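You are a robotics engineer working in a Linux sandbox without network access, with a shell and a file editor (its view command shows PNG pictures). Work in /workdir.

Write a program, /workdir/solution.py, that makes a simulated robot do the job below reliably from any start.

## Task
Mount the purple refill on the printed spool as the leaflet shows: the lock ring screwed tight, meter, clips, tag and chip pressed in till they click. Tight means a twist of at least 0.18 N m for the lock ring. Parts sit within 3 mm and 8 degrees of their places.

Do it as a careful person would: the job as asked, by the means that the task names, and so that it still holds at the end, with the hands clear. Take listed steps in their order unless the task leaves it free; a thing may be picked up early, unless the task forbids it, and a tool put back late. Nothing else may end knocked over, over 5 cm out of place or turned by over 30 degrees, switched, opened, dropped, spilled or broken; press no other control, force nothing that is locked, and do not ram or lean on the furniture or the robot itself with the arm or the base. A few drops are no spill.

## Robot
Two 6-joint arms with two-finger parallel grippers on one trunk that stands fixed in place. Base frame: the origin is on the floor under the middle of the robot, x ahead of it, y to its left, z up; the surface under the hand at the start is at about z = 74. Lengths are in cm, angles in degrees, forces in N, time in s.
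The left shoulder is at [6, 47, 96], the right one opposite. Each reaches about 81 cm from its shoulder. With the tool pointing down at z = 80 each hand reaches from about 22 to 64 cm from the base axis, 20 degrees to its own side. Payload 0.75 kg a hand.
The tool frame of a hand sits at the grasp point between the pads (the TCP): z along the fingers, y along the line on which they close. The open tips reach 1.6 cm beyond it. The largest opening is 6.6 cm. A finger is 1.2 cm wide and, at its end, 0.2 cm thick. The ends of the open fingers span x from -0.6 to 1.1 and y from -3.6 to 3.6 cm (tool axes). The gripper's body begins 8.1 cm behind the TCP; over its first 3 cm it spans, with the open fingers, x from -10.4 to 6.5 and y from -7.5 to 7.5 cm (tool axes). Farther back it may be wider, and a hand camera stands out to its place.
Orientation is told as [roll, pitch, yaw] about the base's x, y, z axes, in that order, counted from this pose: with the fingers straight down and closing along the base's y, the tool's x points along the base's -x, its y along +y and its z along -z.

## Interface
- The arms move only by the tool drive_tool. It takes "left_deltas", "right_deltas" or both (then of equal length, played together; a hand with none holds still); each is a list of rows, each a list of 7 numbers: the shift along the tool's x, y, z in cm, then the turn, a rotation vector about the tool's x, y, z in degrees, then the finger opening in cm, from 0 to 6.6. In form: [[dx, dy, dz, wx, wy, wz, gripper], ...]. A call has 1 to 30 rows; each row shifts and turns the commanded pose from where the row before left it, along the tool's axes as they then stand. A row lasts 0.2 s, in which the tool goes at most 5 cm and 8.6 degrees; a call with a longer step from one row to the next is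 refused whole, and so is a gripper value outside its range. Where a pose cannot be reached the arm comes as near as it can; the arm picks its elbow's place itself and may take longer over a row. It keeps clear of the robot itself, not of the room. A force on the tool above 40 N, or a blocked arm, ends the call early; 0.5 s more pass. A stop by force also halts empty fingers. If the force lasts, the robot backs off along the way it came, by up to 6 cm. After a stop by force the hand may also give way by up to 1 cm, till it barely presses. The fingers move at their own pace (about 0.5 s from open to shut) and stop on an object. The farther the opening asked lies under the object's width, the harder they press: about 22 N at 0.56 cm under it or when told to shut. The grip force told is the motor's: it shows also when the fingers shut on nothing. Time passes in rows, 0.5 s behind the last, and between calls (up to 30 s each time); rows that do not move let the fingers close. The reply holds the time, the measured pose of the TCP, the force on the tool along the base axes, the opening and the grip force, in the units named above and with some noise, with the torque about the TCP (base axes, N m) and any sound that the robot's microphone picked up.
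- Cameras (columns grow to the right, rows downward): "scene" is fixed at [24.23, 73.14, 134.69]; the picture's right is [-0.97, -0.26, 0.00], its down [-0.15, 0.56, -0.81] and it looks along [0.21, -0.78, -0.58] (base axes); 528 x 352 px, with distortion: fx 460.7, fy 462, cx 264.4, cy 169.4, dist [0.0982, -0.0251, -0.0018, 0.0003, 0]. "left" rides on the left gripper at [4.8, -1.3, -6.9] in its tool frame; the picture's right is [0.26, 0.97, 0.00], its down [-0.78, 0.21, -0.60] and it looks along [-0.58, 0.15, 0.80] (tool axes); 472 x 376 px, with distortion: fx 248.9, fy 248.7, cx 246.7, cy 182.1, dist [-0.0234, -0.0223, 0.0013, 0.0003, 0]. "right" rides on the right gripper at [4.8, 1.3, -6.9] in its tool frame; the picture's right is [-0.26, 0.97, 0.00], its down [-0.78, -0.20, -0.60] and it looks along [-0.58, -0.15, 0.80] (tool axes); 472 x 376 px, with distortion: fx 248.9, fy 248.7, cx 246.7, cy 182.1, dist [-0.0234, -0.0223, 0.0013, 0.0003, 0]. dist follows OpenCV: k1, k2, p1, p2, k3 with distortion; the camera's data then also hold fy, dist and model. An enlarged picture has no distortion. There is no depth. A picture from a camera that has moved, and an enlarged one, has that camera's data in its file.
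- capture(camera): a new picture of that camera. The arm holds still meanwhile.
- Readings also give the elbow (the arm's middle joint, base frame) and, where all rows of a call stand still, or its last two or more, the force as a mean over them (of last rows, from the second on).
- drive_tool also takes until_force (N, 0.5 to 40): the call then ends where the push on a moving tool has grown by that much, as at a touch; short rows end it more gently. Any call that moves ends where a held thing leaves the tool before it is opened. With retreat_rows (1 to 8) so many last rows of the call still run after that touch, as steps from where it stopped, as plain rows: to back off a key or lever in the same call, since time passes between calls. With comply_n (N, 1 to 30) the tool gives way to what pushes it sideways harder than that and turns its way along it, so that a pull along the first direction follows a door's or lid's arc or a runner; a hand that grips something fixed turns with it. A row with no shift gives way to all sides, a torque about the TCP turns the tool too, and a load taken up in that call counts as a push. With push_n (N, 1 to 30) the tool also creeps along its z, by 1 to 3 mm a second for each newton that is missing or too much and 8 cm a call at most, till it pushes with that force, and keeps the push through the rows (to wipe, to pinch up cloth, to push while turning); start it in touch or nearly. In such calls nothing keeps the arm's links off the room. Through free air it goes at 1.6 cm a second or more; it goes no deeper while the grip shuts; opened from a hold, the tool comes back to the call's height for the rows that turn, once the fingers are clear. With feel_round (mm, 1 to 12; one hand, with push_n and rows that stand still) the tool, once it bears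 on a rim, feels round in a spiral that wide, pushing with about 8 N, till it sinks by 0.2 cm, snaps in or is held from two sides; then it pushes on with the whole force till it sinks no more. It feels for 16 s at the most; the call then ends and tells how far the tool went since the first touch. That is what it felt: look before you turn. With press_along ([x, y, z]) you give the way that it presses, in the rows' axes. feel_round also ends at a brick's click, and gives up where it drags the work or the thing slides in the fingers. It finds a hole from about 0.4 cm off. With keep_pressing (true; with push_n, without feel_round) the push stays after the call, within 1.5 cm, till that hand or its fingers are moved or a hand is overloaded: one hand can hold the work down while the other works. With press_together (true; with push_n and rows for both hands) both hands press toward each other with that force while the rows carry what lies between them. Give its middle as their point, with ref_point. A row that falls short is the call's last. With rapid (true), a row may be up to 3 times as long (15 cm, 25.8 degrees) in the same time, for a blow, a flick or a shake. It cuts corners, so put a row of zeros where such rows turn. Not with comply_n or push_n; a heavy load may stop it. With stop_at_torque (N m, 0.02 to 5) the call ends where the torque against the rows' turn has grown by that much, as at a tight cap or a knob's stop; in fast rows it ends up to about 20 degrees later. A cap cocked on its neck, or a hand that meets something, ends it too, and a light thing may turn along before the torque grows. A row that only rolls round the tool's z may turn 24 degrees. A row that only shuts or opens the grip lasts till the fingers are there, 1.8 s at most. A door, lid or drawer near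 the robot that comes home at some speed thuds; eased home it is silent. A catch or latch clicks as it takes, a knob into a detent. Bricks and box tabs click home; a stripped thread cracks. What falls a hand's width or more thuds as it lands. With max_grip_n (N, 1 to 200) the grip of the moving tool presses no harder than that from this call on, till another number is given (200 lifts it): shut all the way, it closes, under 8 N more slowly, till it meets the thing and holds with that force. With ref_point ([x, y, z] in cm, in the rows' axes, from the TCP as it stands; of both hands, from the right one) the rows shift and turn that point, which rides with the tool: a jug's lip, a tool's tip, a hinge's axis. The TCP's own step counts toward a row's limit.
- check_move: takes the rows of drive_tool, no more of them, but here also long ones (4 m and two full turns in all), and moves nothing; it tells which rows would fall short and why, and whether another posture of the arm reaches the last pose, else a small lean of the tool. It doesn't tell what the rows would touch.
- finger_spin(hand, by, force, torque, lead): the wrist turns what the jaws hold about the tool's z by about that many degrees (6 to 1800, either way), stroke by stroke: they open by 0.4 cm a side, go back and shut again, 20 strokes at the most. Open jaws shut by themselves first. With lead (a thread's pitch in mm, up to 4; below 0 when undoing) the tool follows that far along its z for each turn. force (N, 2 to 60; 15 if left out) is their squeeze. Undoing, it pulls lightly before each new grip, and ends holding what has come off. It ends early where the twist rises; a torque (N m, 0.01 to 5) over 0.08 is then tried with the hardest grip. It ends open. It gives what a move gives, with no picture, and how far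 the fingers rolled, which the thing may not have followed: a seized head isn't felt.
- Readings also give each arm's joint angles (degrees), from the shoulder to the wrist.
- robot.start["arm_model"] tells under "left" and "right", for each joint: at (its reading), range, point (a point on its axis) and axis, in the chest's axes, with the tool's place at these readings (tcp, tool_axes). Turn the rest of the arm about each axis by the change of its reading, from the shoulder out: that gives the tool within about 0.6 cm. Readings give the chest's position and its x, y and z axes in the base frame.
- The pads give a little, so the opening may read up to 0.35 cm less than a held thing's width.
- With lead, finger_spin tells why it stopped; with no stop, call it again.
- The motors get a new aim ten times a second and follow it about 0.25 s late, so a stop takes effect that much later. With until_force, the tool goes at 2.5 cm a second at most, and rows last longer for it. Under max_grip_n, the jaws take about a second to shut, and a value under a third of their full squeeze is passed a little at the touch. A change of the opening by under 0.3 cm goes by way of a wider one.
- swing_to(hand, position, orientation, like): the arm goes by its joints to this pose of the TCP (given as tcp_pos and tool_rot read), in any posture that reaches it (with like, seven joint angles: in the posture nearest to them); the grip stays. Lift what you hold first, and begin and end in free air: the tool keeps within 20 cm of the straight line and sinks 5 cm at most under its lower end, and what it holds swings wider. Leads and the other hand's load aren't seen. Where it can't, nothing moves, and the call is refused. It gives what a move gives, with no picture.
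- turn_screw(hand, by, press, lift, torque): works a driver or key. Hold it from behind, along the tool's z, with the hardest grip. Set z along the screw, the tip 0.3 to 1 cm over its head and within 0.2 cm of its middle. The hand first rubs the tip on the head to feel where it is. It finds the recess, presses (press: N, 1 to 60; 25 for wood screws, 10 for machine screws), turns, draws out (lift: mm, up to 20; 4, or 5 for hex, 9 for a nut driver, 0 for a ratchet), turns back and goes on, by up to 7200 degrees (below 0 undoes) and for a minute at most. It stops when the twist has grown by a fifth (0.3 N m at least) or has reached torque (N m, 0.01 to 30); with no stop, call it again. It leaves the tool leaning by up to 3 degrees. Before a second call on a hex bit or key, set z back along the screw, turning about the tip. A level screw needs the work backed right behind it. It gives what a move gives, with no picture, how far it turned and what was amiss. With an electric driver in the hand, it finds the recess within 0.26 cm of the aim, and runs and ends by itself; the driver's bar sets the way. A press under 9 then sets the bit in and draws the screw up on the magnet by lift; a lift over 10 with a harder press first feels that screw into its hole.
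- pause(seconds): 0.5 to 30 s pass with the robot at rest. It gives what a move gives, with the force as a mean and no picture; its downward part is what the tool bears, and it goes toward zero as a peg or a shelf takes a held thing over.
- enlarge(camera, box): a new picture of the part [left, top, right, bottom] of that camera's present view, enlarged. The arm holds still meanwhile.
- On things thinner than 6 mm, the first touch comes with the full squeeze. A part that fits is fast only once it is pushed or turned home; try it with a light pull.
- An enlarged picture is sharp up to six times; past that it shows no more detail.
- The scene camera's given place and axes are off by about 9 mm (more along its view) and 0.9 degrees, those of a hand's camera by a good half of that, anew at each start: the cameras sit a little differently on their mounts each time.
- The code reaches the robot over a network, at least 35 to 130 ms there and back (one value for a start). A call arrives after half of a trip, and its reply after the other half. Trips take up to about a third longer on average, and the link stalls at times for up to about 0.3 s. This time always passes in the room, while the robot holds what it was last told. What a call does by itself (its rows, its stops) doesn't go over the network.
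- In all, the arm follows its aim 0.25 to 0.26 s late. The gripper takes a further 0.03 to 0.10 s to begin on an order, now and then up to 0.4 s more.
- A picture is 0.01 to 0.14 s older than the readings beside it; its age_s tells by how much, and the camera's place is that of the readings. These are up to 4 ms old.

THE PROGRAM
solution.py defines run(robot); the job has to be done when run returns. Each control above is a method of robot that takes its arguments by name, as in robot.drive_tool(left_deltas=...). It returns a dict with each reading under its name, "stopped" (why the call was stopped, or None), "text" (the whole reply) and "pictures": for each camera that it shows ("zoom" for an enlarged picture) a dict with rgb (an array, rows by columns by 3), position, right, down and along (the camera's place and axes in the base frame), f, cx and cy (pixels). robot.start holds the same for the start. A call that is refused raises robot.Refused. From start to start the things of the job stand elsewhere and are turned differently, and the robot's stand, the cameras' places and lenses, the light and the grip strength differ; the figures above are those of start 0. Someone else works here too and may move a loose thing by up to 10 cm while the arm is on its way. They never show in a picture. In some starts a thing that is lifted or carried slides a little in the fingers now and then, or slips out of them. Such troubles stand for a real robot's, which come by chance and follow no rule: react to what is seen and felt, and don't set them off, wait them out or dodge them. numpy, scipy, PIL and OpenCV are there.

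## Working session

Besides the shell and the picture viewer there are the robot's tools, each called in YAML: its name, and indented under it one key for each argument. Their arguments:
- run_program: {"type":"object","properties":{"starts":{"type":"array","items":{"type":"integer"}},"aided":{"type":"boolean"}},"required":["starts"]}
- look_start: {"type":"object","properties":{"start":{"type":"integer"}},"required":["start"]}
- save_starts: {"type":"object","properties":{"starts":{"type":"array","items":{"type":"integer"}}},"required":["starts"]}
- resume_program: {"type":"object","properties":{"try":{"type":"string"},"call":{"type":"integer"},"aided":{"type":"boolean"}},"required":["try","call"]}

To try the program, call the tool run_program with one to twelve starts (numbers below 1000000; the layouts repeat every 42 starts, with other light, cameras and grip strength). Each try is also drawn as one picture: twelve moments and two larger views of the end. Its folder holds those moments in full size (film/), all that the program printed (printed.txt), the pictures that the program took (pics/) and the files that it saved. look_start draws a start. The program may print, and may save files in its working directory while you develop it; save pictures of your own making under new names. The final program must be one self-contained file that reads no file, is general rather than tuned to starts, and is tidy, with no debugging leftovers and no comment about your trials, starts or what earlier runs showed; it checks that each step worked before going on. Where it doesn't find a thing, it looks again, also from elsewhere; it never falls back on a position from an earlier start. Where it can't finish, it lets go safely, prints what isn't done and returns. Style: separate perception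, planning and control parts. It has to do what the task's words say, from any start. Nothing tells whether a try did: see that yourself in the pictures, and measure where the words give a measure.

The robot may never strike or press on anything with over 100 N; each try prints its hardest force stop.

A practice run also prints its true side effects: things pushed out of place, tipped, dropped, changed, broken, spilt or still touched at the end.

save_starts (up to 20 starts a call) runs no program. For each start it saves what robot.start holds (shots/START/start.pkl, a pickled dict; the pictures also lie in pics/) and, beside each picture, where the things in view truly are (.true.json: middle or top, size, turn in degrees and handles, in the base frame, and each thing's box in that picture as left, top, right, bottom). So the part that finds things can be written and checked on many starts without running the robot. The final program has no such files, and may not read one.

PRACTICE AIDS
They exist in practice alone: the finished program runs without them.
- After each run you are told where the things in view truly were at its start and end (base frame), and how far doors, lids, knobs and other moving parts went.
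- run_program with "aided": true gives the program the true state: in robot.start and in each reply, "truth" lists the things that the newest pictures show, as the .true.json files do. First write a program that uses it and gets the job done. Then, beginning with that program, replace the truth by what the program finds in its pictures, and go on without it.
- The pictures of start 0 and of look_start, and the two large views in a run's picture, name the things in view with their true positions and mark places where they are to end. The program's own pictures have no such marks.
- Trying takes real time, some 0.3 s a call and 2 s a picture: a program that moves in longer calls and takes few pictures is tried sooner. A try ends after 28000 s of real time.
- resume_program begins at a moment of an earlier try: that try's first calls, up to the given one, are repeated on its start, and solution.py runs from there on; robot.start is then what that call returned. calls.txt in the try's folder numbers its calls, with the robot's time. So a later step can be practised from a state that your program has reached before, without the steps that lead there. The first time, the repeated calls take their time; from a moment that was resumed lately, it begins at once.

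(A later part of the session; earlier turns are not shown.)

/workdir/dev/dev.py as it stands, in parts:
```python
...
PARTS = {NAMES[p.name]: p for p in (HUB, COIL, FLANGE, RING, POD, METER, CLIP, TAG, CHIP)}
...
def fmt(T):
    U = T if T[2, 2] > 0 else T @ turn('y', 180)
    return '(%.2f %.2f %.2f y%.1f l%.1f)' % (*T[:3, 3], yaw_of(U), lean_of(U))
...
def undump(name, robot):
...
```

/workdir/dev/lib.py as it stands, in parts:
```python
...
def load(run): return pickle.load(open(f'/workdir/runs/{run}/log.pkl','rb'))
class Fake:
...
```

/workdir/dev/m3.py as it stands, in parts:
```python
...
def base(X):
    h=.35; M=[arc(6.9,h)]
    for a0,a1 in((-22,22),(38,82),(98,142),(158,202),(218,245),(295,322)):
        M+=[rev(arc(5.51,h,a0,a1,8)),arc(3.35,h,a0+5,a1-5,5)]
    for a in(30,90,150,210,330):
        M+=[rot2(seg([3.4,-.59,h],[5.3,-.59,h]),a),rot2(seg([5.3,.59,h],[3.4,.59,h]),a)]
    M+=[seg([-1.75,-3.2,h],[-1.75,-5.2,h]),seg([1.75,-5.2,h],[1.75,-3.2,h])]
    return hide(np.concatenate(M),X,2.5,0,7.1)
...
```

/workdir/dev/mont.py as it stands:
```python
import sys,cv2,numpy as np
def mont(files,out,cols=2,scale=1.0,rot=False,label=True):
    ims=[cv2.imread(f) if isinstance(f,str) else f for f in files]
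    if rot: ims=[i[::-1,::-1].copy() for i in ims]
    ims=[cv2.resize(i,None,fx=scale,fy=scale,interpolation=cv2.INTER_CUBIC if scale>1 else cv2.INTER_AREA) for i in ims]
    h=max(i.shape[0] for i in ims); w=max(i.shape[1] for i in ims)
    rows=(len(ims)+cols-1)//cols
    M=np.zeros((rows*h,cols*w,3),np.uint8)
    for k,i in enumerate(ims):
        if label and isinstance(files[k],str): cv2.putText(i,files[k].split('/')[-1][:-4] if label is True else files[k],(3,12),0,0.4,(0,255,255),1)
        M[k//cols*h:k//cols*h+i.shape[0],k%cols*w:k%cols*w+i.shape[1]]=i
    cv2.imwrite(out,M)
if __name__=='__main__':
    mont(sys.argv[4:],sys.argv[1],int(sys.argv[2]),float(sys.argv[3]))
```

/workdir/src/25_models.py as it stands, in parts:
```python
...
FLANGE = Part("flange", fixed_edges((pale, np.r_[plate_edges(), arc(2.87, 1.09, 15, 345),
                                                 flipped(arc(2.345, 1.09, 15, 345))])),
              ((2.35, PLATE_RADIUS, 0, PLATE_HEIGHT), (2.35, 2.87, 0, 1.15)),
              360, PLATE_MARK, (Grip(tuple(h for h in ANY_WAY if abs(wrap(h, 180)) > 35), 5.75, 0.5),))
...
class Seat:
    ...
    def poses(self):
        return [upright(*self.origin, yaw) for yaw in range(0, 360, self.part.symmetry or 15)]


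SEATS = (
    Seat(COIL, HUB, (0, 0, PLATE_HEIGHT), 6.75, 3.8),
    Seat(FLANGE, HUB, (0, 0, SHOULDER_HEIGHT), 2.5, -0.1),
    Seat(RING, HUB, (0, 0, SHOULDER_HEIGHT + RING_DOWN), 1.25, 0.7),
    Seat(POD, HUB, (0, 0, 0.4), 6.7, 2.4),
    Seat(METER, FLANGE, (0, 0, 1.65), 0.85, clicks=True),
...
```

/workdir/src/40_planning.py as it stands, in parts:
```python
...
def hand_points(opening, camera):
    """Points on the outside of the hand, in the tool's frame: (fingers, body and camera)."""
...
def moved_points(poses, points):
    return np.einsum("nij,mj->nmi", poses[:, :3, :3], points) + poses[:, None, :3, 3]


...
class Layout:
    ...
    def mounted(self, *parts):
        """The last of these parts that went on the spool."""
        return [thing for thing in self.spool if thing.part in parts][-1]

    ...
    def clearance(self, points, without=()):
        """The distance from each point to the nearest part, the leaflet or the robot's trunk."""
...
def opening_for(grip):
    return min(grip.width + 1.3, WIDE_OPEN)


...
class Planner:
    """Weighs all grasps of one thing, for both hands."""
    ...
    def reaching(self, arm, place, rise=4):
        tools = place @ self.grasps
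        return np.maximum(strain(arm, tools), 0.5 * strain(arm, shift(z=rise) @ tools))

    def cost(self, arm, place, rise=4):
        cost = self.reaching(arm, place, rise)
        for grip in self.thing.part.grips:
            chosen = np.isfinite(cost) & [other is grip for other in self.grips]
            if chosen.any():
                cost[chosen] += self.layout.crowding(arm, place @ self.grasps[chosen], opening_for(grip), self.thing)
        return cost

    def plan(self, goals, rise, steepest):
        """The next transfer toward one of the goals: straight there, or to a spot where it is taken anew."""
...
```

```bash
cd /workdir && cat src/80_job.py; cat dev/dev.py dev/all.py dev/build.sh dev/n.sh
```

```text
# ======================================================================
# Control: looking over the table, and calibrating the arms.
# ======================================================================

class Scout:
    """Finds things with the cameras of both hands."""

    # x, y, height over the table, heading, tilt
    STATIONS = {"left": ((29, 10, 29, -10, -8), (42, 12, 28, -10, 12), (42, 36, 29, -10, 12), (28, 36, 30, -10, -8)),
                "right": ((29, -12, 29, 10, -8), (42, -12, 28, 10, 12))}
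    DETOURS = (np.eye(4), shift(2, 6, -3) @ turn("z", 35), shift(2, -6, -3) @ turn("z", -35))
    # distance from the shoulder, swing round it, height over the table, heading
    POSTURES = ((40, 0, 30, 0), (50, -12, 18, 50), (54, 0, 16, 100), (50, 12, 18, -50), (40, 16, 20, -30),
                (30, 0, 28, 0), (40, -16, 20, 30), (46, 0, 22, -90))

    def __init__(self, hands, layout):
        self.hands, self.layout = hands, layout
        self.calibrated = False

    def overviews(self, detour):
        """Go from station to station, giving the hand and its picture at each."""
        for hand in self.hands:
            self.clear_for(hand)
            for x, y, height, heading, tilt in self.STATIONS[hand.arm.hand]:
                hand.arm.grip = WIDE_OPEN
                station = shift(x, y, self.layout.table + height) @ detour @ tool_down(heading, tilt)
                hand.travel(drawn_in(hand.arm, station))
                yield hand, hand.arm.photograph()

    def clear_for(self, hand):
        for other in self.hands:
            if other is not hand:
                other.park()

    def survey(self, things, with_mat=False):
        """Find these things, wherever they are on the table; looks again from elsewhere for those that hide."""
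        missing, cells = list(things), False
        for faint, detour in product((False, True), self.DETOURS):
            for hand, picture in self.overviews(detour):
                cells = cells | mat_in(picture, self.layout.table)
                for thing in list(missing):
                    if self.identify(hand, picture, thing, missing, faint):
                        missing.remove(thing)
                if not missing and not with_mat:
                    return
            if with_mat:
                self.layout.set_mat(cells)
            if not missing:
                return
        raise Trouble("found no " + ", ".join(thing.part.name for thing in missing))

    def identify(self, hand, overview, thing, missing, faint):
        """Look closely wherever the overview shows the thing's mark; returns whether it is there."""
        part, foot = thing.part, self.layout.table + thing.level
        lost = missing + self.layout.spool * any(other in missing for other in self.layout.spool)
        known = [other for other in self.layout.things if other not in lost]
        for spot in spots_of(overview.behind(known), part.mark, foot, faint)[:3]:
            picture = hand.arm.photograph(spot, part.radius + 1.5).behind(known)
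            fit = self.recognise(picture, part, spot, foot, 0 if thing.place is None else yaw_of(thing.place))
            if fit.support > (0.6 if thing.level == 0 else 0.5) and fit.coverage > 0.55:
                if part not in LOOK_ALIKE or self.recognise(picture, LOOK_ALIKE[part], spot, foot).support < fit.support:
                    self.layout.move(thing, stood_up(picture, part, fit.place, foot))
                    return True
        return False

    def recognise(self, picture, part, spot, foot, yaw=0):
        guess = upright(*picture.ground(picture.project(spot), foot + part.mark.height)[:2], foot, yaw)
        if self.calibrated:
            return find_upright(picture, part, guess, foot, 1.0, 180)
        return find_free(picture, part, guess, 1.0, 180)

    def calibrate(self):
        """Calibrate both arms by sighting the two plates from many postures."""
        plates = [thing for thing in self.layout.spool + self.layout.loose if thing.part in (HUB, FLANGE)]
        self.survey(plates)
        calibration = Calibration([hand.arm for hand in self.hands])
        for hand in self.hands:
            self.clear_for(hand)
            for count, tool in enumerate(self.postures(hand.arm, plates)):
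                hand.arm.grip = 3.0 if count % 2 else WIDE_OPEN
                hand.travel(tool)
                if count < 4:
                    self.sight_fingers(calibration, hand.arm)
                for plate in plates:
                    self.sight_plate(calibration, hand, plate, 3 if count else 5)
                calibration.solve()
                self.layout.table = calibration.table
                for plate in calibration.landmarks:
                    plate.place = calibration.place_of(plate)
            if not calibration.is_sound(hand.arm):
                raise Trouble(f"the sightings of the {hand.arm.hand} camera do not agree")
        self.calibrated = True

    def postures(self, arm, plates):
        middle = min((plate.place[:3, 3] for plate in plates), key=lambda p: np.linalg.norm(p - arm.chain.shoulder))
        ahead = outward(arm, middle)
        for distance, swing, height, heading in self.POSTURES:
            x, y, _ = arm.chain.shoulder + apply(turn("z", ahead + swing), [distance, 0, 0])
            tool = arm.aimed(shift(max(x, 26), y, self.layout.table + height) @ tool_down(ahead + heading), middle)
            if np.isfinite(strain(arm, tool[None]) + self.layout.crowding(arm, shift(z=-4) @ tool[None], WIDE_OPEN)):
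                yield tool

    def sight_fingers(self, calibration, arm):
        mount, support = fit_mount(arm, arm.photograph(apply(arm.tool, TIP), arm.opening / 2 + 1))
        if support > 0.75:
            calibration.add_mount(arm, mount)
            calibration.solve()

    def sight_plate(self, calibration, hand, plate, reach):
        if view_of(self.layout, hand.arm, hand.arm.tool, plate) > 0.55:
            picture = hand.picture_of(plate, reach)
            fit = find_free(picture, plate.part, plate.place, reach, 15)
            if fit.support > 0.65 and fit.coverage > 0.55:
                calibration.add_sighting(picture, plate, fit.place)


# ======================================================================
# Control: the job, step by step.
# ======================================================================

class Job:
    ATTEMPTS = 6

    def __init__(self, robot):
        self.robot, self.layout = robot, Layout()
        self.arms = [Arm(robot, hand) for hand in HANDS]
        self.hands = {arm: Hand(arm, self.layout) for arm in self.arms}
        self.scout = Scout(list(self.hands.values()), self.layout)
        self.surveyed = False

    def steps(self):
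        yield "the calibration", self.scout.calibrate, ()
        yield "the hub", self.stand_hub, ()
        for seat in SEATS:
            yield f"the {seat.part.name}", self.mount, (seat,)
            if seat.part is RING:
                yield "screwing the lock ring tight", self.tighten, ()

    def run(self):
        steps = list(self.steps())
        while steps and self.succeeds(*steps[0]):
            print(f"Done: {steps.pop(0)[0]}.")
        self.succeeds("clearing the hands", self.clear_hands, ())
        print("Not done: " + ", ".join(name for name, _, _ in steps) + "." if steps else "The refill is mounted.")

    def succeeds(self, name, step, arguments):
        """Try a step until it works; after any trouble the hands are freed and everything is looked for anew."""
        for _ in range(self.ATTEMPTS):
            try:
                self.free_hands()
                step(*arguments)
                return True
            except (Trouble, self.robot.Refused) as trouble:
                print(f"Trouble with {name}: {trouble}.")
                self.surveyed = False
        return False

    def free_hands(self):
        """Set down what a hand still holds."""
        for arm, hand in self.hands.items():
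            if hand.held in self.layout.spool[1:]:
                hand.release()
            elif hand.held:
                place = choose_rest(self.layout, arm, hand.held)
                hand.put_down(place) if place is not None else hand.release()

    def clear_hands(self):
        for arm, hand in self.hands.items():
            arm.grip = WIDE_OPEN
            hand.park()

    def survey(self):
        if not self.surveyed:
            layout = self.layout
            self.scout.survey([layout.mounted(HUB, COIL, FLANGE)] + sorted(layout.loose, key=lambda t: -t.part.radius),
                              with_mat=not len(layout.spots))
            if len(layout.spool) > 1:
                self.spool_hand().inspect_spool(180)
            self.surveyed = True

    def hand_for(self, arm):
        self.scout.clear_for(self.hands[arm])
        return self.hands[arm]

    def spool_hand(self):
        return self.hand_for(min(self.arms, key=lambda arm: np.linalg.norm(self.layout.hub.middle - arm.chain.shoulder)))

    def feasible(self, thing, plan):
        """The best transfer that `plan` makes with a planner, and that the robot can carry out."""
        for _ in range(12):
            transfer = plan(Planner(self.layout, self.arms, thing))
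            if transfer is None:
                break
            arm = self.hand_for(transfer.arm).arm
            tools = [place @ transfer.grasp for place in (thing.place, transfer.goal)]
            barred = [(arm, tool, np.inf) for tool in tools if not arm.can_reach(tool)]
            if not barred:
                return transfer
            self.layout.shunned += barred
        raise Trouble(f"there is no way to take the {thing.part.name}")

    def shift_thing(self, thing, transfer):
        hand = self.hands[transfer.arm]
        hand.take(thing, transfer)
        hand.put_down(transfer.goal)

    def hand_over(self, thing, goals, rise, steepest):
        """Pass a thing on until a hand can bring it to one of the goals; returns that last transfer."""
        for _ in range(3):
            transfer = self.feasible(thing, lambda planner: planner.plan(goals, rise, steepest))
            if transfer.final:
                return transfer
            self.shift_thing(thing, transfer)
        raise Trouble(f"no hand can bring the {thing.part.name} to its place")

    def stand_hub(self):
        """Stand the hub where a hand can work on it from straight above."""
        self.survey()
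        layout, hub = self.layout, self.layout.hub
        layout.site = site = choose_site(layout, self.arms)
        if np.hypot(*(hub.place[:2, 3] - site)) < 0.1:
            return
        worker = min(self.arms, key=lambda arm: np.hypot(*(site - arm.chain.shoulder[:2])))
        for thing in layout.in_the_way(site):
            onward = {arm: 0 if arm is worker else 3 for arm in self.arms}
            self.shift_thing(thing, self.feasible(thing, lambda planner: planner.relay(onward)[0]))
        goals = [upright(*site, layout.table, yaw) for yaw in range(0, 360, 30)]
        self.shift_thing(hub, self.hand_over(hub, goals, 4, 55))

    def mount(self, seat):
        self.survey()
        layout, base = self.layout, self.layout.mounted(seat.base)
        layout.site = layout.hub.place[:2, 3]
        goals = [base.place @ pose_on_base for pose_on_base in seat.poses()]
        thing = min((thing for thing in layout.loose if thing.part is seat.part), key=lambda t: gap(t.place, goals[0]))
        transfer = self.hand_over(thing, [shift(z=seat.end) @ goal for goal in goals], seat.entry - seat.end + 3, 26)
        hand, pose_on_base = self.hands[transfer.arm], inverse(base.place) @ shift(z=-seat.end) @ transfer.goal
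        hand.take(thing, transfer)
        hand.mount(seat, base, pose_on_base)
        self.confirm(hand, thing, seat, base, pose_on_base)

    def confirm(self, hand, thing, seat, base, pose_on_base):
        """Make sure that a part sits where it was put, and count it to the spool."""
        layout = self.layout
        if thing.part is RING:
            pose_on_base = shift(z=0.85) @ pose_on_base
        thing.place, thing.level = base.place @ pose_on_base, base.level + pose_on_base[2, 3]
        layout.loose.remove(thing)
        layout.spool.append(thing)
        try:
            hand.inspect_spool()
            thing.place = hand.check_seat(thing, base.place @ pose_on_base, 0.5 if thing.part is RING else 0.3)
        except Trouble:
            if not seat.clicks:
                layout.spool.remove(thing)
                layout.loose.append(thing)
                thing.level = 0.0
                raise

    def tighten(self):
        self.survey()
        ring, flange = self.layout.mounted(RING), self.layout.mounted(FLANGE)
        hand = self.spool_hand()
        for _ in range(8):
            tight = hand.turn_ring(ring)
            height = max((inverse(flange.place) @ ring.place)[2, 3], RING_DOWN)
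            hand.inspect_spool(180)
            ring.place = hand.check_seat(ring, flange.place @ shift(z=height), 0.5)
            ring.level = ring.place[2, 3] - self.layout.table
            if tight and (inverse(flange.place) @ ring.place)[2, 3] < RING_DOWN + 0.4:
                return
        raise Trouble("the lock ring does not get tight")


def run(robot):
    Job(robot).run()


# ---------------------------------------------------------------- dev helpers
import pickle, time, sys, traceback, os, functools
np.set_printoptions(precision=2, suppress=True, linewidth=190)
NAMES = {'hub':'spool hub', 'coil':'refill coil', 'flange':'spool flange', 'pod':'desiccant pod', 'lock ring':'lock ring',
         'meter':'humidity meter', 'clip':'filament clip', 'tag':'material tag', 'chip':'colour chip'}
PARTS = {NAMES[p.name]: p for p in (HUB, COIL, FLANGE, RING, POD, METER, CLIP, TAG, CHIP)}
ROBOT = None; NOTES = None; JOB = None; BASE = 0
def note(*a):
    if NOTES: print(f'#{ROBOT.n()}', *a, file=NOTES)
class Log:
    def __init__(s, robot):
        s.r = robot; s.start = robot.start; s.Refused = robot.Refused; s.log = [('start', {}, robot.start)]; s.last = robot.start; s.seen = robot.start.get('truth', []); s.t = 0
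    def __getattr__(s, name):
        def call(**k):
            r = getattr(s.r, name)(**k); c = dict(r); s.t = r.get('time_s', s.t)
            if 'time_s' in r: s.last = r
            if r.get('pictures'):
                c['pictures'] = {a: dict(p, rgb=cv2.imencode('.jpg', p['rgb'], [cv2.IMWRITE_JPEG_QUALITY, 30])[1]) for a, p in r['pictures'].items()}
                s.seen = r.get('truth', [])
                if JOB: c['corrections'] = [a.corrections for a in JOB.arms]
            s.log.append((name, k, c))
            extra = [l for l in r.get('text', '').split('\n') if l and (not l.startswith(('time_s', 'left_', 'right_', 'chest', 'taken', 'truth')) and 'times; it has' not in l and 'joints allow' not in l or 'out of reach' in l)]
            if name == 'drive_tool' and JOB:
                for h in JOB.hands.values():
                    if h.held and r[h.arm.hand + '_gripper_force'] < 12: note('   slack', r[h.arm.hand + '_gripper_force'], r[h.arm.hand + '_opening'])
            if extra and not (name == 'check_move' and 'short' not in r['text']): note('   !!', name, str(extra)[:330])
            return r
        return call
    def save(s): pickle.dump(s.log, open('log.pkl', 'wb'))
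    def n(s): return len(s.log) - 1 + BASE
def fmt(T):
    U = T if T[2, 2] > 0 else T @ turn('y', 180)
    return '(%.2f %.2f %.2f y%.1f l%.1f)' % (*T[:3, 3], yaw_of(U), lean_of(U))
def err(a, b):
    d = difference(a, b); return np.r_[d[:3], np.degrees(d[3:])]
def overlay(p, model, X, sc=1.2):
    im = cv2.resize(p.rgb.astype(np.uint8)[..., ::-1].copy(), None, fx=sc, fy=sc, interpolation=cv2.INTER_CUBIC)
    if model:
      for j, (c, _, px, _) in enumerate(edges_in_view(p, model, inverse(p.camera) @ X)):
        for u in px: cv2.circle(im, tuple(int(v) for v in ((u + .5) * sc - .5) * 16), 14, [(0, 0, 255), (0, 255, 255), (255, 255, 0), (255, 0, 255)][j % 4], -1, cv2.LINE_AA, 4)
    return im
def truth_layout(T):
    L = Layout(); todo = L.spool + L.loose
    for t in T:
        if t['name'] in PARTS:
            th = [x for x in todo if x.part is PARTS[t['name']] and x.place is None][0]; th.place = upright(*t['centre'][:2], 74, t['yaw'] + 15 * (t['name'] == 'lock ring'))
    px, py = ([t['centre'][:2] for t in T if t['name'] == 'blue pulley'] + [(45, 45)])[0]
    L.set_mat((GRID[..., 0] > px - 18) & (GRID[..., 0] < px + 21) & (GRID[..., 1] > py - 60) & (GRID[..., 1] < py - 2)); return L
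def dump(obj, name):
    class P(pickle.Pickler):
        def persistent_id(s, o):
            if isinstance(o, Part): return ('part', o.name)
            if isinstance(o, Grip): return ('grip', [(p.name, p.grips.index(o)) for p in PARTS.values() if o in p.grips][0])
            if isinstance(o, Seat): return ('seat', SEATS.index(o))
            if isinstance(o, Log): return ('robot',)
            if type(o).__name__ in ('Arm', 'Hand', 'Layout', 'Thing', 'Chain', 'Calibration', 'Job', 'Scout'):
                k = id(o)
                if k not in s.ids: s.ids[k] = o; s.todo.append(o)
                return ('obj', type(o).__name__, k)
    with open(name, 'wb') as f:
        p = P(f); p.ids = {}; p.todo = []; p.dump(obj)
        while p.todo:
            o = p.todo.pop(); p.dump((id(o), o.__dict__))
def undump(name, robot):
    objs = {}
    class U(pickle.Unpickler):
        def persistent_load(s, k):
            if k[0] == 'part': return PARTS[NAMES[k[1]]]
            if k[0] == 'grip': return PARTS[NAMES[k[1][0]]].grips[k[1][1]]
            if k[0] == 'seat': return SEATS[k[1]]
            if k[0] == 'robot': return robot
            if k[2] not in objs: objs[k[2]] = object.__new__(globals()[k[1]])
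            return objs[k[2]]
    with open(name, 'rb') as f:
        u = U(f); obj = u.load()
        try:
            while 1:
                k, d = u.load(); objs[k].__dict__.update(d)
        except EOFError: pass
    return obj
def vs_truth(part, X):
    T = [t for t in ROBOT.seen if t['name'] == NAMES.get(part.name)]
    if not T: return ''
    c = apply(X, [0, 0, part.height / 2]); t = min(T, key=lambda t: np.hypot(*(c[:2] - t['centre'][:2])))
    dy = wrap(yaw_of(X) - t['yaw'] - 15 * (part is RING), part.symmetry) if part.symmetry else 0
    return 'T[%.2f %.2f %.2f y%.0f tilt%s]' % (*(c[:2] - t['centre'][:2]), X[2, 3] - t['foot_top_z'][0], dy, t['tilt'])
def install():
    g = globals(); rf = refine
    def refine_(picture, shape, guess, spread, *a):
        f = rf(picture, shape, guess, spread, *a); fr = sys._getframe(1)
        if fr.f_code.co_name == 'find_held': return f
        while fr.f_code.co_name in ('find_upright', 'find_free', 'recognise', 'w'): fr = fr.f_back
        who = fr.f_code.co_name
        note(' ', who, shape.name, 's%.2f c%.2f' % (f.support, f.coverage), fmt(f.place), err(f.place, guess) if who in ('check_hold', 'follow', 'check_seat') else '', vs_truth(shape, f.place))
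        cv2.imwrite(f'o/{ROBOT.n():04d}_{who}_{shape.name.split()[-1]}.jpg', overlay(picture, shape, f.place), [cv2.IMWRITE_JPEG_QUALITY, 85]); return f
    g['refine'] = refine_
    fh = find_held
    def find_held_(picture, part, tool, hold):
        f = fh(picture, part, tool, hold)
        note('  check_hold', part.name, 's%.2f c%.2f' % (f.support, f.coverage), fmt(f.place), err(f.place, tool @ hold), vs_truth(part, f.place), 'open %.2f' % picture.opening)
        cv2.imwrite(f'o/{ROBOT.n():04d}_check_hold_{part.name.split()[-1]}.jpg', overlay(picture, part, f.place), [cv2.IMWRITE_JPEG_QUALITY, 85]); return f
    g['find_held'] = find_held_
    def hook(cls, name, before=None, after=None):
        fn = getattr(cls, name)
        @functools.wraps(fn)
        def w(s, *a, **k):
            if before: note(name, before(s, *a, **k))
            r = fn(s, *a, **k)
            if after: note(' ', name, after(s, r, *a, **k))
            return r
        setattr(cls, name, w)
    F = lambda h: np.array(ROBOT.last[h.arm.hand + '_ft_force'])
    hook(Hand, 'take', lambda s, th, tr: f'{th.part.name} {s.arm.hand} final={tr.final} w={tr.grip.width} from {fmt(th.place @ tr.grasp)} to {fmt(tr.goal @ tr.grasp)} t={ROBOT.t:.0f}')
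    hook(Hand, 'descend', None, lambda s, r, goal, pt, *a: apply(s.arm.tool, pt) - apply(goal, pt))
    hook(Hand, 'grab', None, lambda s, r, th, grip, gr: 'opening %.2f/%.2f' % (s.arm.opening, grip.width))
    hook(Hand, 'lower', None, lambda s, r, base, p, h: f'{h:.2f} -> {s.off_seat(base, p)[1]:.2f} {err(s.held.place, base.place @ p)[[0, 1, 3, 4, 5]]} F{F(s)}')
    hook(Hand, 'slide_on', None, lambda s, r, *a: r); hook(Hand, 'press_in', None, lambda s, r, *a: r)
    hook(Hand, 'put_down', lambda s, p: fmt(p))
    hook(Hand, 'turn_ring', None, lambda s, r, ring: r)
    hook(Arm, 'lean', None, lambda s, r, f, *a: f"{f} J6 {np.degrees(s.joints[5]):.0f} Tz {s.twist:.2f} z {s.tool[2, 3]:.2f} F{np.array(ROBOT.last[s.hand + '_ft_force'])}")
    hook(Scout, 'calibrate', None, lambda s, r: ' '.join(str(np.degrees(h.arm.corrections[:6])) for h in s.hands))
    hook(Scout, 'survey', lambda s, *a, **k: '')
    hook(Calibration, 'is_sound', None, lambda s, r, arm: [round(float(np.abs(s.error_of(x)).max()), 1) for x in s.sightings if x[0] is arm])
    sc = Job.succeeds
    def succeeds(s, name, step, arguments):
        dump(s, f'st_{ROBOT.n()}.pkl'); note('STEP', name, 't=%.0f' % ROBOT.t); return sc(s, name, step, arguments)
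    Job.succeeds = succeeds
    def print_(*a):
        note('PRINT', *a)
        if not str(a[0]).startswith('Done'): sys.stdout.write(f'#{ROBOT.n()} ' + ' '.join(map(str, a))[:200] + '\n')
    g['print'] = lambda *a, **k: __import__('builtins').print(*a, **k) if k else print_(*a)
def dev_run(robot, body):
    global ROBOT, NOTES
    ROBOT = robot = Log(robot); NOTES = open('notes.txt', 'w', buffering=1); os.makedirs('o', exist_ok=True); install()
    try: body(robot)
    except Exception:
        traceback.print_exc(file=NOTES); sys.stdout.write(traceback.format_exc()[-400:])
    finally:
        robot.save(); sys.stdout.write('t=%.0f calls=%d\n' % (robot.t, robot.n()))
def whole(robot):
    global JOB
    JOB = Job(robot); JOB.run()
def resumed(path, skip):
    """continue the job from a state file, skipping so many steps"""
    def body(robot):
        global JOB, BASE
        BASE = int(path.split('_')[-1][:-4]); JOB = undump('/workdir/runs/' + path, robot)
        st = Job.steps; Job.steps = lambda s: list(st(s))[skip:]; JOB.run()
    return body
def run(robot): dev_run(robot, whole)
#!/bin/bash
# build.sh [extra files]: src/*.py plus extras -> solution.py
cd /workdir; cat src/*.py "$@" > solution.py; python -m py_compile solution.py && rm -rf __pycache__
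#!/bin/bash
# n.sh run from to [grep -v pattern]
awk -v a=$2 -v b=$3 '{n=substr($1,2)+0} n>=a && n<=b' /workdir/runs/$1/notes.txt | grep -vE "${4:-^$}" | sed 's/  */ /g; s/\[ /[/g' | cut -c1-${W:-150}
```

```bash
cd /workdir && ls runs | tail -20; ls runs/028_start2 | head -40; dev/n.sh 028_start2 165 260 'descend'
```

```text
024_start1
024_start15
024_start9
025_start0
025_start10
025_start11
025_start12
025_start13
025_start2
025_start3
025_start4
025_start5
025_start6
025_start7
025_start8
026_start11
027_start2
027_start6
028_start12
028_start2
calls.txt
film
film.png
log.pkl
notes.txt
o
pics
printed.txt
solution.py
st_0.pkl
st_101.pkl
st_139.pkl
st_177.pkl
st_306.pkl
st_422.pkl
st_458.pkl
st_48.pkl
st_495.pkl
st_528.pkl
st_560.pkl
st_596.pkl
st_771.pkl
#169 lower 1.95 -> 1.86 [0.03 -0.12 -0.09 -0.07 -0.11] F[-2.2 -3.3 0.9]
#171 lower -0.10 -> 0.01 [-0.01 0.01 0.11 0.27 0.03] F[0. -0.7 6.3]
#171 slide_on True
#176 locate flange s0.80 c0.84 (36.99 4.08 78.60 y-89.3 l0.4) T[-0.21 -0.02 0.10 y-0 tilt1]
#177 check_seat flange s0.82 c0.82 (37.05 4.17 78.71 y-89.3 l0.6) [0.06 0.09 0.12 0.04 0.16 0.01] T[-0.14 0.07 0.21 y-0 tilt1]
#177 PRINT Done: the flange.
#177 STEP the lock ring t=246
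#180 take lock ring left final=True w=5.9 from (24.11 -6.10 76.04 y-6.0 l0.0) to (37.01 3.88 82.55 y-89.3 l0.4) t=249
#183 locate lock ring s0.93 c1.00 (23.74 -6.05 74.14 y-5.7 l0.1) T[-0.26 -0.05 0.14 y0 tilt0]
#186 locate lock ring s0.82 c1.00 (23.73 -6.06 74.09 y-5.8 l0.1) T[-0.27 -0.06 0.09 y0 tilt0]
#190 grab opening 5.88/5.90
#191 check_hold lock ring s0.76 c1.00 (23.65 -6.02 74.06 y-5.4 l0.1) [-0.08 0.01 -0.03 0.06 -0.02 0.49] T[-0.25 -0.02 0.06 y-0 tilt0] open 5.88
#193 check_hold lock ring s0.76 c1.00 (23.72 -6.06 75.92 y-5.4 l0.3) [-0.01 0. 0.01 0.07 0.12 0.08] T[-0.28 -0.06 0.02 y-0 tilt0] open 5.88
#197 check_hold lock ring s0.67 c1.00 (36.87 3.85 83.12 y-89.2 l0.4) [0. -0.01 -0.02 -0.07 0.03 -0.05] T[-0.22 -0.15 0.12 y-0 tilt1] open 5.88
#198 locate flange s0.64 c0.52 (36.93 3.97 78.71 y-89.2 l0.2) T[-0.27 -0.13 0.21 y-0 tilt1]
#201 check_hold lock ring s0.65 c1.00 (36.85 3.88 81.84 y-88.9 l0.5) [-0. 0.01 0.01 0.25 0.32 0.13] T[-0.24 -0.12 0.14 y0 tilt1] open 5.88
#202 follow flange s0.65 c0.46 (36.94 3.98 78.71 y-89.1 l0.2) [0.01 0.01 -0.01 0.04 0.05 0.01] T[-0.25 -0.12 0.21 y-0 tilt1]
#203 follow hub s0.05 c0.20 (36.91 3.85 73.99 y-89.2 l0.1) [0.03 -0.02 -0. 0.01 0.01 0.01] T[-0.18 -0.24 -0.01 y1 tilt0]
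#206 lower 0.70 -> 0.98 [0.14 -0.39 -1. -0.36 -0.05] F[1.1 -2.7 3. ]
#206 slide_on False
#208 check_hold lock ring s0.74 c1.00 (36.73 4.34 81.25 y-90.0 l1.2) [-0.01 0.01 0.02 -0.04 0.11 -0.66] T[-0.27 -0.07 0.05 y0 tilt1] open 5.88
#209 follow flange s0.11 c0.41 (36.94 3.94 78.70 y-89.0 l0.2) [-0. -0.04 -0. -0. 0. 0.13] T[0.04 -0.66 0.10 y3 tilt0]
#210 follow hub s0.10 c0.16 (36.83 3.91 73.99 y-89.2 l0.2) [-0.05 0.03 -0. -0.01 -0.01 -0.01] T[-0.07 -0.58 -0.01 y4 tilt0]
#215 lower 0.70 -> 1.04 [-0.03 -0.35 -0.53 -0.16 -0.12] F[-1.5 0.1 4.3]
#215 slide_on False
#217 check_hold lock ring s0.76 c1.00 (36.64 4.34 81.20 y-90.0 l6.9) [-0.01 0.12 0.11 5.71 1.08 -0.98] T[-0.24 -0.13 0.60 y-0 tilt6] open 5.88
#218 follow flange s0.14 c0.41 (36.91 4.10 78.69 y-88.8 l0.2) [-0.03 0.11 -0.01 -0.01 0. 0.35] T[0.01 -0.40 0.09 y3 tilt0]
#219 follow hub s0.21 c0.12 (36.84 3.87 73.99 y-89.2 l0.1) [-0.04 -0. 0. -0. -0.01 -0. ] T[-0.06 -0.62 -0.01 y3 tilt0]
#224 lower 0.70 -> 1.21 [0.16 -0.3 -0.76 -0.43 0.04] F[-0.1 -0.7 8. ]
#224 slide_on False
#226 check_hold lock ring s0.71 c1.00 (36.56 4.40 81.07 y-89.9 l6.9) [-0. 0.08 0.04 5.8 1. -0.6 ] T[-0.23 -0.17 0.57 y-1 tilt7] open 5.88
#227 follow flange s0.08 c0.41 (36.92 4.05 78.71 y-89.2 l0.2) [-0.02 0.06 0. 0. -0. -0.04] T[0.02 -0.55 0.11 y4 tilt0]
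#228 follow hub s0.12 c0.10 (36.82 3.87 73.99 y-89.2 l0.1) [-0.06 -0.01 0. 0. -0.01 -0.01] T[-0.08 -0.72 -0.01 y4 tilt0]
#231 lower 0.70 -> 1.30 [0.1 -0.34 -1.01 -0.43 -0.16] F[-2. 1.7 6.4]
#231 slide_on False
#233 check_hold lock ring s0.75 c1.00 (36.62 4.43 81.13 y-89.5 l3.7) [-0.01 0.05 0.04 2.3 0.44 -0.25] T[-0.27 -0.11 0.33 y-0 tilt3] open 5.88
#234 follow flange s0.09 c0.36 (36.96 3.90 78.71 y-89.5 l0.2) [0.02 -0.08 0. -0. -0.01 -0.36] T[0.06 -0.69 0.11 y3 tilt0]
#235 follow hub s0.03 c0.09 (36.83 3.85 73.99 y-89.2 l0.1) [-0.04 -0.03 0. 0.01 -0.01 0.01] T[-0.06 -0.74 -0.01 y4 tilt0]
#238 lower 0.70 -> 1.03 [-0.04 -0.32 -0.49 -0.05 0.34] F[-0.1 -0.2 6. ]
#238 slide_on False
#240 check_hold lock ring s0.74 c1.00 (36.78 4.42 81.20 y-89.9 l6.7) [-0. 0.1 0.09 5.58 0.39 -0.27] T[-0.21 -0.15 0.50 y0 tilt6] open 5.88
#241 follow flange s0.08 c0.38 (36.92 3.97 78.71 y-89.1 l0.2) [-0.02 -0.01 0. 0. 0. 0.05] T[0.02 -0.63 0.11 y4 tilt0]
#242 follow hub s0.16 c0.05 (36.85 3.84 73.99 y-89.1 l0.1) [-0.03 -0.04 0. 0.01 -0.01 0.01] T[-0.05 -0.76 -0.01 y4 tilt0]
#246 lower 0.70 -> 1.17 [0.02 -0.37 -0.66 -0.36 0.15] F[-0.5 -1. 6. ]
#246 slide_on False
#247 PRINT Trouble with the lock ring: the lock ring does not go on.
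#247 put_down (46.00 13.00 74.04 y-89.7 l0.0)
#252 check_hold lock ring s0.66 c1.00 (45.95 13.21 75.53 y-90.0 l10.4) [-0. 0.14 0.1 9.65 0.17 0.12] T[-0.14 -0.20 0.83 y-1 tilt11] open 5.84
#259 locate lock ring s0.65 c1.00 (46.10 12.86 74.20 y-89.8 l0.0) T[-0.20 -0.14 0.20 y-1 tilt0]
#259 survey 
```

```bash
cd /workdir && dev/n.sh 028_start2 590 720 'descend|identify' | head -70; cat dev/p1.py; cat dev/lib.py
```

```text
#590 press_in True
#595 locate flange s0.78 c0.59 (36.13 5.11 78.59 y26.7 l0.0) T[-0.27 -0.09 -0.01 y-0 tilt0]
#596 check_seat tag s1.00 c1.00 (38.18 1.01 79.00 y27.2 l0.1) [-0.01 -0.02 -0.01 0.1 -0.13 0.47] T[-0.22 0.01 0.00 y0 tilt0]
#596 PRINT Done: the tag.
#596 STEP the chip t=898
#596 PRINT Trouble with the chip: there is no way to take the chip.
#596 survey 
#637 locate flange s0.66 c0.66 (36.10 5.02 78.70 y26.7 l0.1) T[-0.30 -0.18 0.10 y-0 tilt0]
#637 PRINT Trouble with the chip: there is no way to take the chip.
#637 survey 
#670 locate flange s0.75 c0.63 (36.09 4.99 78.68 y26.7 l0.2) T[-0.31 -0.21 0.08 y-0 tilt0]
#670 PRINT Trouble with the chip: there is no way to take the chip.
#670 survey 
#705 locate flange s0.73 c0.62 (36.10 5.00 78.69 y26.7 l0.2) T[-0.31 -0.20 0.09 y-0 tilt0]
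#705 PRINT Trouble with the chip: there is no way to take the chip.
#705 survey 
from lib import *
import json
def simulate(L,arms,say):
    def tell(th,tr):
        tl=lambda T:'%.0f'%lean_of(T@turn('y',180))
        say.append('%s:%s%s%s'%(th.part.name[-4:],tr.arm.hand[0].upper(),tl(th.place@tr.grasp),'' if tr.final else '>(%d,%d)'%tuple(tr.goal[:2,3])))
        if choose_view(L,tr.arm,th) is None: say.append('NOVIEW')
    def over(th,goals,rise,steep):
        for _ in range(3):
            tr=Planner(L,arms,th).plan(goals,rise,steep)
            if tr is None: raise Trouble(th.part.name+fmt(th.place))
            tell(th,tr)
            if tr.final: return tr
            th.place=tr.goal
        raise Trouble('loop')
    L.site=site=choose_site(L,arms); hub=L.hub; say.append('site %s d%.0f'%(site,min(np.hypot(*(site-a.chain.shoulder[:2])) for a in arms)))
    if np.hypot(*(hub.place[:2,3]-site))>.1:
        w=min(arms,key=lambda a:np.hypot(*(site-a.chain.shoulder[:2])))
        for th in L.in_the_way(site):
            tr=Planner(L,arms,th).relay({a:0 if a is w else 3 for a in arms})[0]
            if tr is None: raise Trouble('clear '+th.part.name)
            tell(th,tr); th.place=tr.goal
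        hub.place=over(hub,[upright(*site,74,y) for y in range(0,360,30)],4,55).goal
    for seat in SEATS:
        base=L.mounted(seat.base); goals=[base.place@p for p in seat.poses()]
        th=min((t for t in L.loose if t.part is seat.part),key=lambda t:gap(t.place,goals[0]))
        tr=over(th,[shift(z=seat.end)@g for g in goals],seat.entry-seat.end+3,26)
        th.place=shift(z=-seat.end)@tr.goal; L.loose.remove(th); L.spool.append(th)
        if seat.part is RING: L.move(hub,hub.place@turn('z',np.random.uniform(0,360)))
if __name__=='__main__':
  for n in map(int,sys.argv[1:]):
    S=pickle.load(open(f'/workdir/shots/{n}/start.pkl','rb')); arms=[Arm(Fake(S),h) for h in HANDS]; np.random.seed(n)
    L=truth_layout(json.load(open(f'/workdir/shots/{n}/pics/000_scene.true.json'))['things']); say=[]; t0=time.time()
    L.loose=[t for t in L.loose if t.place is not None]
    try: simulate(L,arms,say)
    except (Trouble,ValueError) as e: say.append('FAIL '+str(e))
    print(n,' '.join(say),'%.0fs'%(time.time()-t0))
import glob,sys
exec(''.join(open(f).read() for f in sorted(glob.glob('/workdir/src/*.py')))+open('/workdir/dev/dev.py').read())
from mont import mont
def load(run): return pickle.load(open(f'/workdir/runs/{run}/log.pkl','rb'))
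class Fake:
    def __init__(s,start): s.start=start
def replay(run,only=None):
    """yields (index, name, args, reply, arms, picture or None)"""
    L=load(run); rb=Fake(L[0][2]); arms={h:Arm(rb,h) for h in HANDS}; last=L[0][2]
    pngs=sorted(glob.glob(f'/workdir/runs/{run}/pics/*_zoom.png'),key=lambda f:int(os.path.basename(f).split('_')[0])); zooms=[i for i,e in enumerate(L) if e[0]=='enlarge']
    assert len(pngs)==len(zooms),(len(pngs),len(zooms))
    for i,(n,k,r) in enumerate(L):
        p=None
        if 'left_tcp_pos' in r: last=r
        if only is not None and i not in only: continue
        for a in arms.values(): a.read(last)
        if 'corrections' in r:
            for a,c in zip(arms.values(),r['corrections']): a.correct(c)
        if n=='enlarge':
            d=dict(r['pictures']['zoom'])
            f=pngs[zooms.index(i)]
            d['rgb']=cv2.imread(f)[...,::-1] if os.path.exists(f) else cv2.imdecode(d['rgb'],1)
            import copy; p=Picture(d,copy.copy(arms.get(k['camera'])))
        yield i,n,k,r,arms,p
```

```bash
cd /workdir && python dev/mont.py /tmp/m.png 3 0.8 runs/028_start2/o/0176_locate_flange.jpg runs/028_start2/o/0198_locate_flange.jpg runs/028_start2/o/0202_follow_flange.jpg runs/028_start2/o/0203_follow_hub.jpg runs/028_start2/o/0209_follow_flange.jpg runs/028_start2/o/0210_follow_hub.jpg
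```

```text
(no output)
```

View /tmp/m.png

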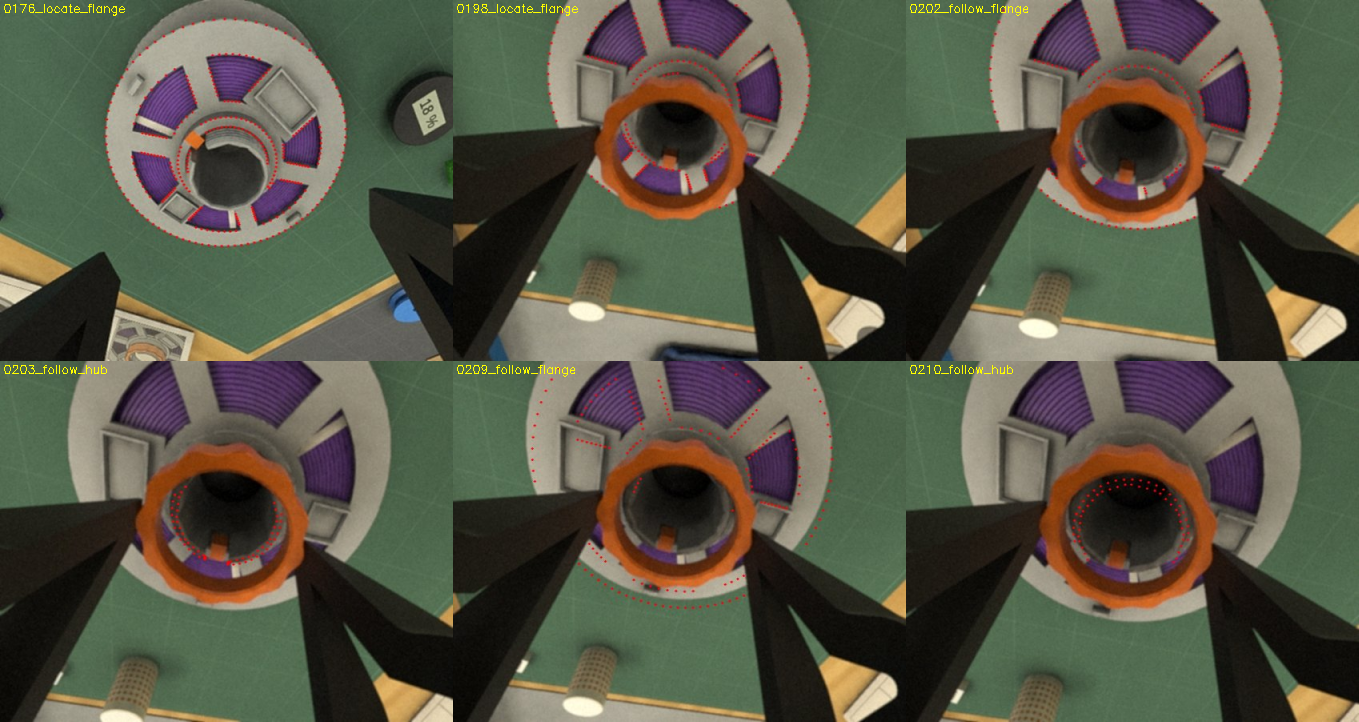

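```bash
cd /workdir/dev && cat > t1.py <<'E'
from lib import *
L=load('028_start2'); rb=Fake(L[0][2]); J=undump('/workdir/runs/028_start2/st_596.pkl',rb)
lay=J.layout; th=lay.loose[0]; print(fmt(th.place), lay.far_edge[1].min(), len(lay.shunned), [(a.hand,fmt(t),p) for a,t,p in lay.shunned])
P=Planner(lay,J.arms,th)
for a in J.arms: print(a.hand,'reach',np.isfinite(P.reaching(a,th.place)).sum(),'pick',np.isfinite(P.picking[a]).sum(), [(P.tilts[k], round(P.picking[a][k],1)) for k in np.flatnonzero(np.isfinite(P.picking[a]))])
seat=SEATS[-1]; base=lay.mounted(FLANGE); goals=[base.place@p for p in seat.poses()]; print(fmt(base.place))
for a in J.arms:
  for g in goals:
    r=P.reaching(a,g,3.4); c=P.cost(a,g,3.4); print(a.hand,fmt(g),[(P.tilts[k]) for k in np.flatnonzero(np.isfinite(r)&(abs(P.tilts)<=26))],[(P.tilts[k],round(c[k],1)) for k in np.flatnonzero(np.isfinite(c)&(abs(P.tilts)<=26))])
print(P.plan(goals,3.4,26))
print(np.c_[lay.far_edge][::12].T)
E
python t1.py 2>&1 | sed 's/np.int64//g; s/np.float64//g' | cut -c1-600
```

```text
(54.58 -4.96 74.04 y38.2 l0.0) 56.5 10 [('left', '(39.01 0.99 81.13 y-59.7 l10.0)', 3), ('left', '(47.93 25.16 78.84 y-0.0 l0.0)', 3), ('right', '(46.82 -17.23 76.23 y138.3 l10.0)', 3), ('left', '(24.11 -6.10 76.04 y-6.0 l0.0)', 3), ('left', '(46.25 12.79 76.04 y0.3 l0.0)', 3), ('right', '(32.50 -17.67 80.33 y45.0 l10.0)', 3), ('left', '(27.05 12.61 76.79 y-23.1 l0.0)', 3), ('left', '(32.43 21.81 76.14 y41.9 l0.0)', 3), ('left', '(27.02 19.49 76.14 y-105.9 l0.0)', 3), ('right', '(24.56 -20.21 76.26 y-21.3 l10.0)', 3)]
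left reach 2 pick 0 []
right reach 3 pick 0 []
(36.13 5.11 78.59 y26.7 l0.0)
left (34.07 9.21 79.00 y26.7 l0.0) [(0), (10), (-10), (18), (-18), (26), (-26), (0), (10), (-10), (18), (-18), (26), (-26), (-26), (0), (10), (-10), (18), (-18), (26), (-26)] [((-26), (3.8)), ((0), (0.0)), ((10), (0.0)), ((-10), (0.0)), ((18), (0.0)), ((-18), (0.2)), ((26), (2.5)), ((-26), (2.6))]
left (34.07 9.21 79.00 y116.7 l0.0) [(-26), (0), (10), (-10), (18), (-18), (26), (-26), (0), (10), (-10), (18), (-18), (26), (-26), (0), (10), (-10), (18), (-18), (26), (-26)] [((-26), (3.8)), ((0), (0.0)), ((10), (0.0)), ((-10), (0.0)), ((18), (0.0)), ((-18), (0.2)), ((26), (2.5)), ((-26), (2.6))]
left (34.07 9.21 79.00 y-153.3 l0.0) [(0), (10), (-10), (18), (-18), (26), (-26), (0), (10), (-10), (18), (-18), (26), (-26), (0), (10), (-10), (18), (-18), (26), (-26), (-26)] [((0), (0.0)), ((10), (0.0)), ((-10), (0.0)), ((18), (0.0)), ((-18), (0.2)), ((26), (2.5)), ((-26), (2.6)), ((-26), (3.8))]
left (34.07 9.21 79.00 y-63.3 l0.0) [(0), (10), (-10), (18), (-18), (26), (-26), (-26), (0), (10), (-10), (18), (-18), (26), (-26), (0), (10), (-10), (18), (-18), (26), (-26)] [((0), (0.0)), ((10), (0.0)), ((-10), (0.0)), ((18), (0.0)), ((-18), (0.2)), ((26), (2.5)), ((-26), (2.6)), ((-26), (3.8))]
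right (34.07 9.21 79.00 y26.7 l0.0) [(18), (26), (-18), (-26), (26), (-26)] [((26), (3.1)), ((-26), (3.6))]
right (34.07 9.21 79.00 y116.7 l0.0) [(26), (-26), (-18), (-26), (18), (26)] [((26), (3.1)), ((-26), (3.6))]
right (34.07 9.21 79.00 y-153.3 l0.0) [(-18), (-26), (18), (26), (-26), (26)] [((-26), (3.6)), ((26), (3.1))]
right (34.07 9.21 79.00 y-63.3 l0.0) [(-26), (26), (18), (26), (-18), (-26)] [((-26), (3.6)), ((26), (3.1))]
None
[[-21.75 -18.75 -15.75 -12.75  -9.75  -6.75  -3.75  -0.75   2.25   5.25   8.25  11.25  14.25  17.25  20.25  23.25]
 [ 56.5   56.5   56.75  56.75  56.75  56.75  56.75  56.75  56.75  56.75  56.75  56.75  56.75  56.75  56.75  56.75]]
```

```bash
cd /workdir/dev && cat >> t1.py <<'E'
import json
for a in J.arms:
  for k in np.flatnonzero(np.isfinite(P.reaching(a,th.place))):
    T=(th.place@P.grasps[k])[None]; f,b=(moved_points(T,p) for p in hand_points(opening_for(P.grips[k]),a.mount))
    print(a.hand,P.tilts[k],fmt(T[0]),'body',lay.clearance(b).min(),b[0,lay.clearance(b).argmin()],'table',b[...,2].min()-lay.table,'fing',lay.clearance(f,[th]).min())
for n in range(20):
    T=json.load(open(f'/workdir/shots/{n}/pics/000_scene.true.json'))['things']
    l=[t for t in T if 'leaf' in t['name']]
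    print(n,[{k:v for k,v in t.items() if k not in('name','box')} for t in l], max(t['centre'][0] for t in T if t['name'] in PARTS))
E
python t1.py 2>&1 | sed 's/np.int64//g; s/np.float64//g' | cut -c1-250 | tail -26; ls /workdir/shots/2/pics
```

```text
 [ 56.5   56.5   56.75  56.75  56.75  56.75  56.75  56.75  56.75  56.75  56.75  56.75  56.75  56.75  56.75  56.75]]
left 40 (54.19 -4.47 76.31 y-51.8 l40.0) body 0.4134754927247144 [61.8 -2.  89.2] table 2.8032486101101455 fing 1.046399163831346
left 47 (54.14 -4.40 76.24 y-51.8 l47.0) body 0.04980846992504839 [40.53  0.77 78.99] table 1.5775335560457222 fing 1.0610035129978286
right 18 (54.42 -5.09 76.37 y38.2 l18.0) body -3.338386262811561 [64.86 -6.42 87.29] table 4.851615642937375 fing 1.1202113499111377
right 26 (54.28 -5.19 76.38 y38.2 l26.0) body -1.6204925410296696 [63.48 -7.5  88.22] table 3.731755299653983 fing 1.1489236899608386
right 33 (54.18 -5.27 76.36 y38.2 l33.0) body -0.13257206138304412 [62.2  -8.51 88.82] table 2.7010978940483454 fing 1.172683234156814
0 [] 63.0
1 [{'centre': [73.6, 3.3, 87.3], 'size': [42.0, 19.3, 26.5], 'yaw': -82.0, 'tilt': 0, 'foot_top_z': [74.0, 100.5]}] 51.9
2 [{'centre': [71.5, 0.4, 87.3], 'size': [42.0, 19.3, 26.5], 'yaw': -78.0, 'tilt': 0, 'foot_top_z': [74.0, 100.5]}] 55.1
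3 [] 59.0
4 [] 63.5
5 [{'centre': [76.4, 4.2, 87.3], 'size': [42.0, 19.3, 26.5], 'yaw': -80.0, 'tilt': 0, 'foot_top_z': [74.0, 100.5]}] 52.6
6 [] 51.4
7 [] 58.9
8 [] 57.9
9 [{'centre': [74.0, 31.3, 87.3], 'size': [42.0, 19.3, 26.5], 'yaw': -97.0, 'tilt': 0, 'foot_top_z': [74.0, 100.5]}] 49.2
10 [{'centre': [72.7, 10.6, 87.3], 'size': [42.0, 19.3, 26.5], 'yaw': -83.0, 'tilt': 0, 'foot_top_z': [74.0, 100.5]}] 51.6
11 [] 51.4
12 [] 53.6
13 [] 53.7
14 [] 50.9
15 [{'centre': [75.5, 25.5, 87.3], 'size': [42.0, 19.3, 26.5], 'yaw': -97.0, 'tilt': 0, 'foot_top_z': [74.0, 100.5]}] 48.4
16 [] 52.6
17 [] 54.4
18 [] 54.3
19 [{'centre': [72.2, 14.7, 87.3], 'size': [42.0, 19.3, 26.5], 'yaw': -84.0, 'tilt': 0, 'foot_top_z': [74.0, 100.5]}] 57.0
000_left.json
000_left.png
000_left.true.json
000_right.json
000_right.png
000_right.true.json
000_scene.json
000_scene.png
000_scene.true.json
```

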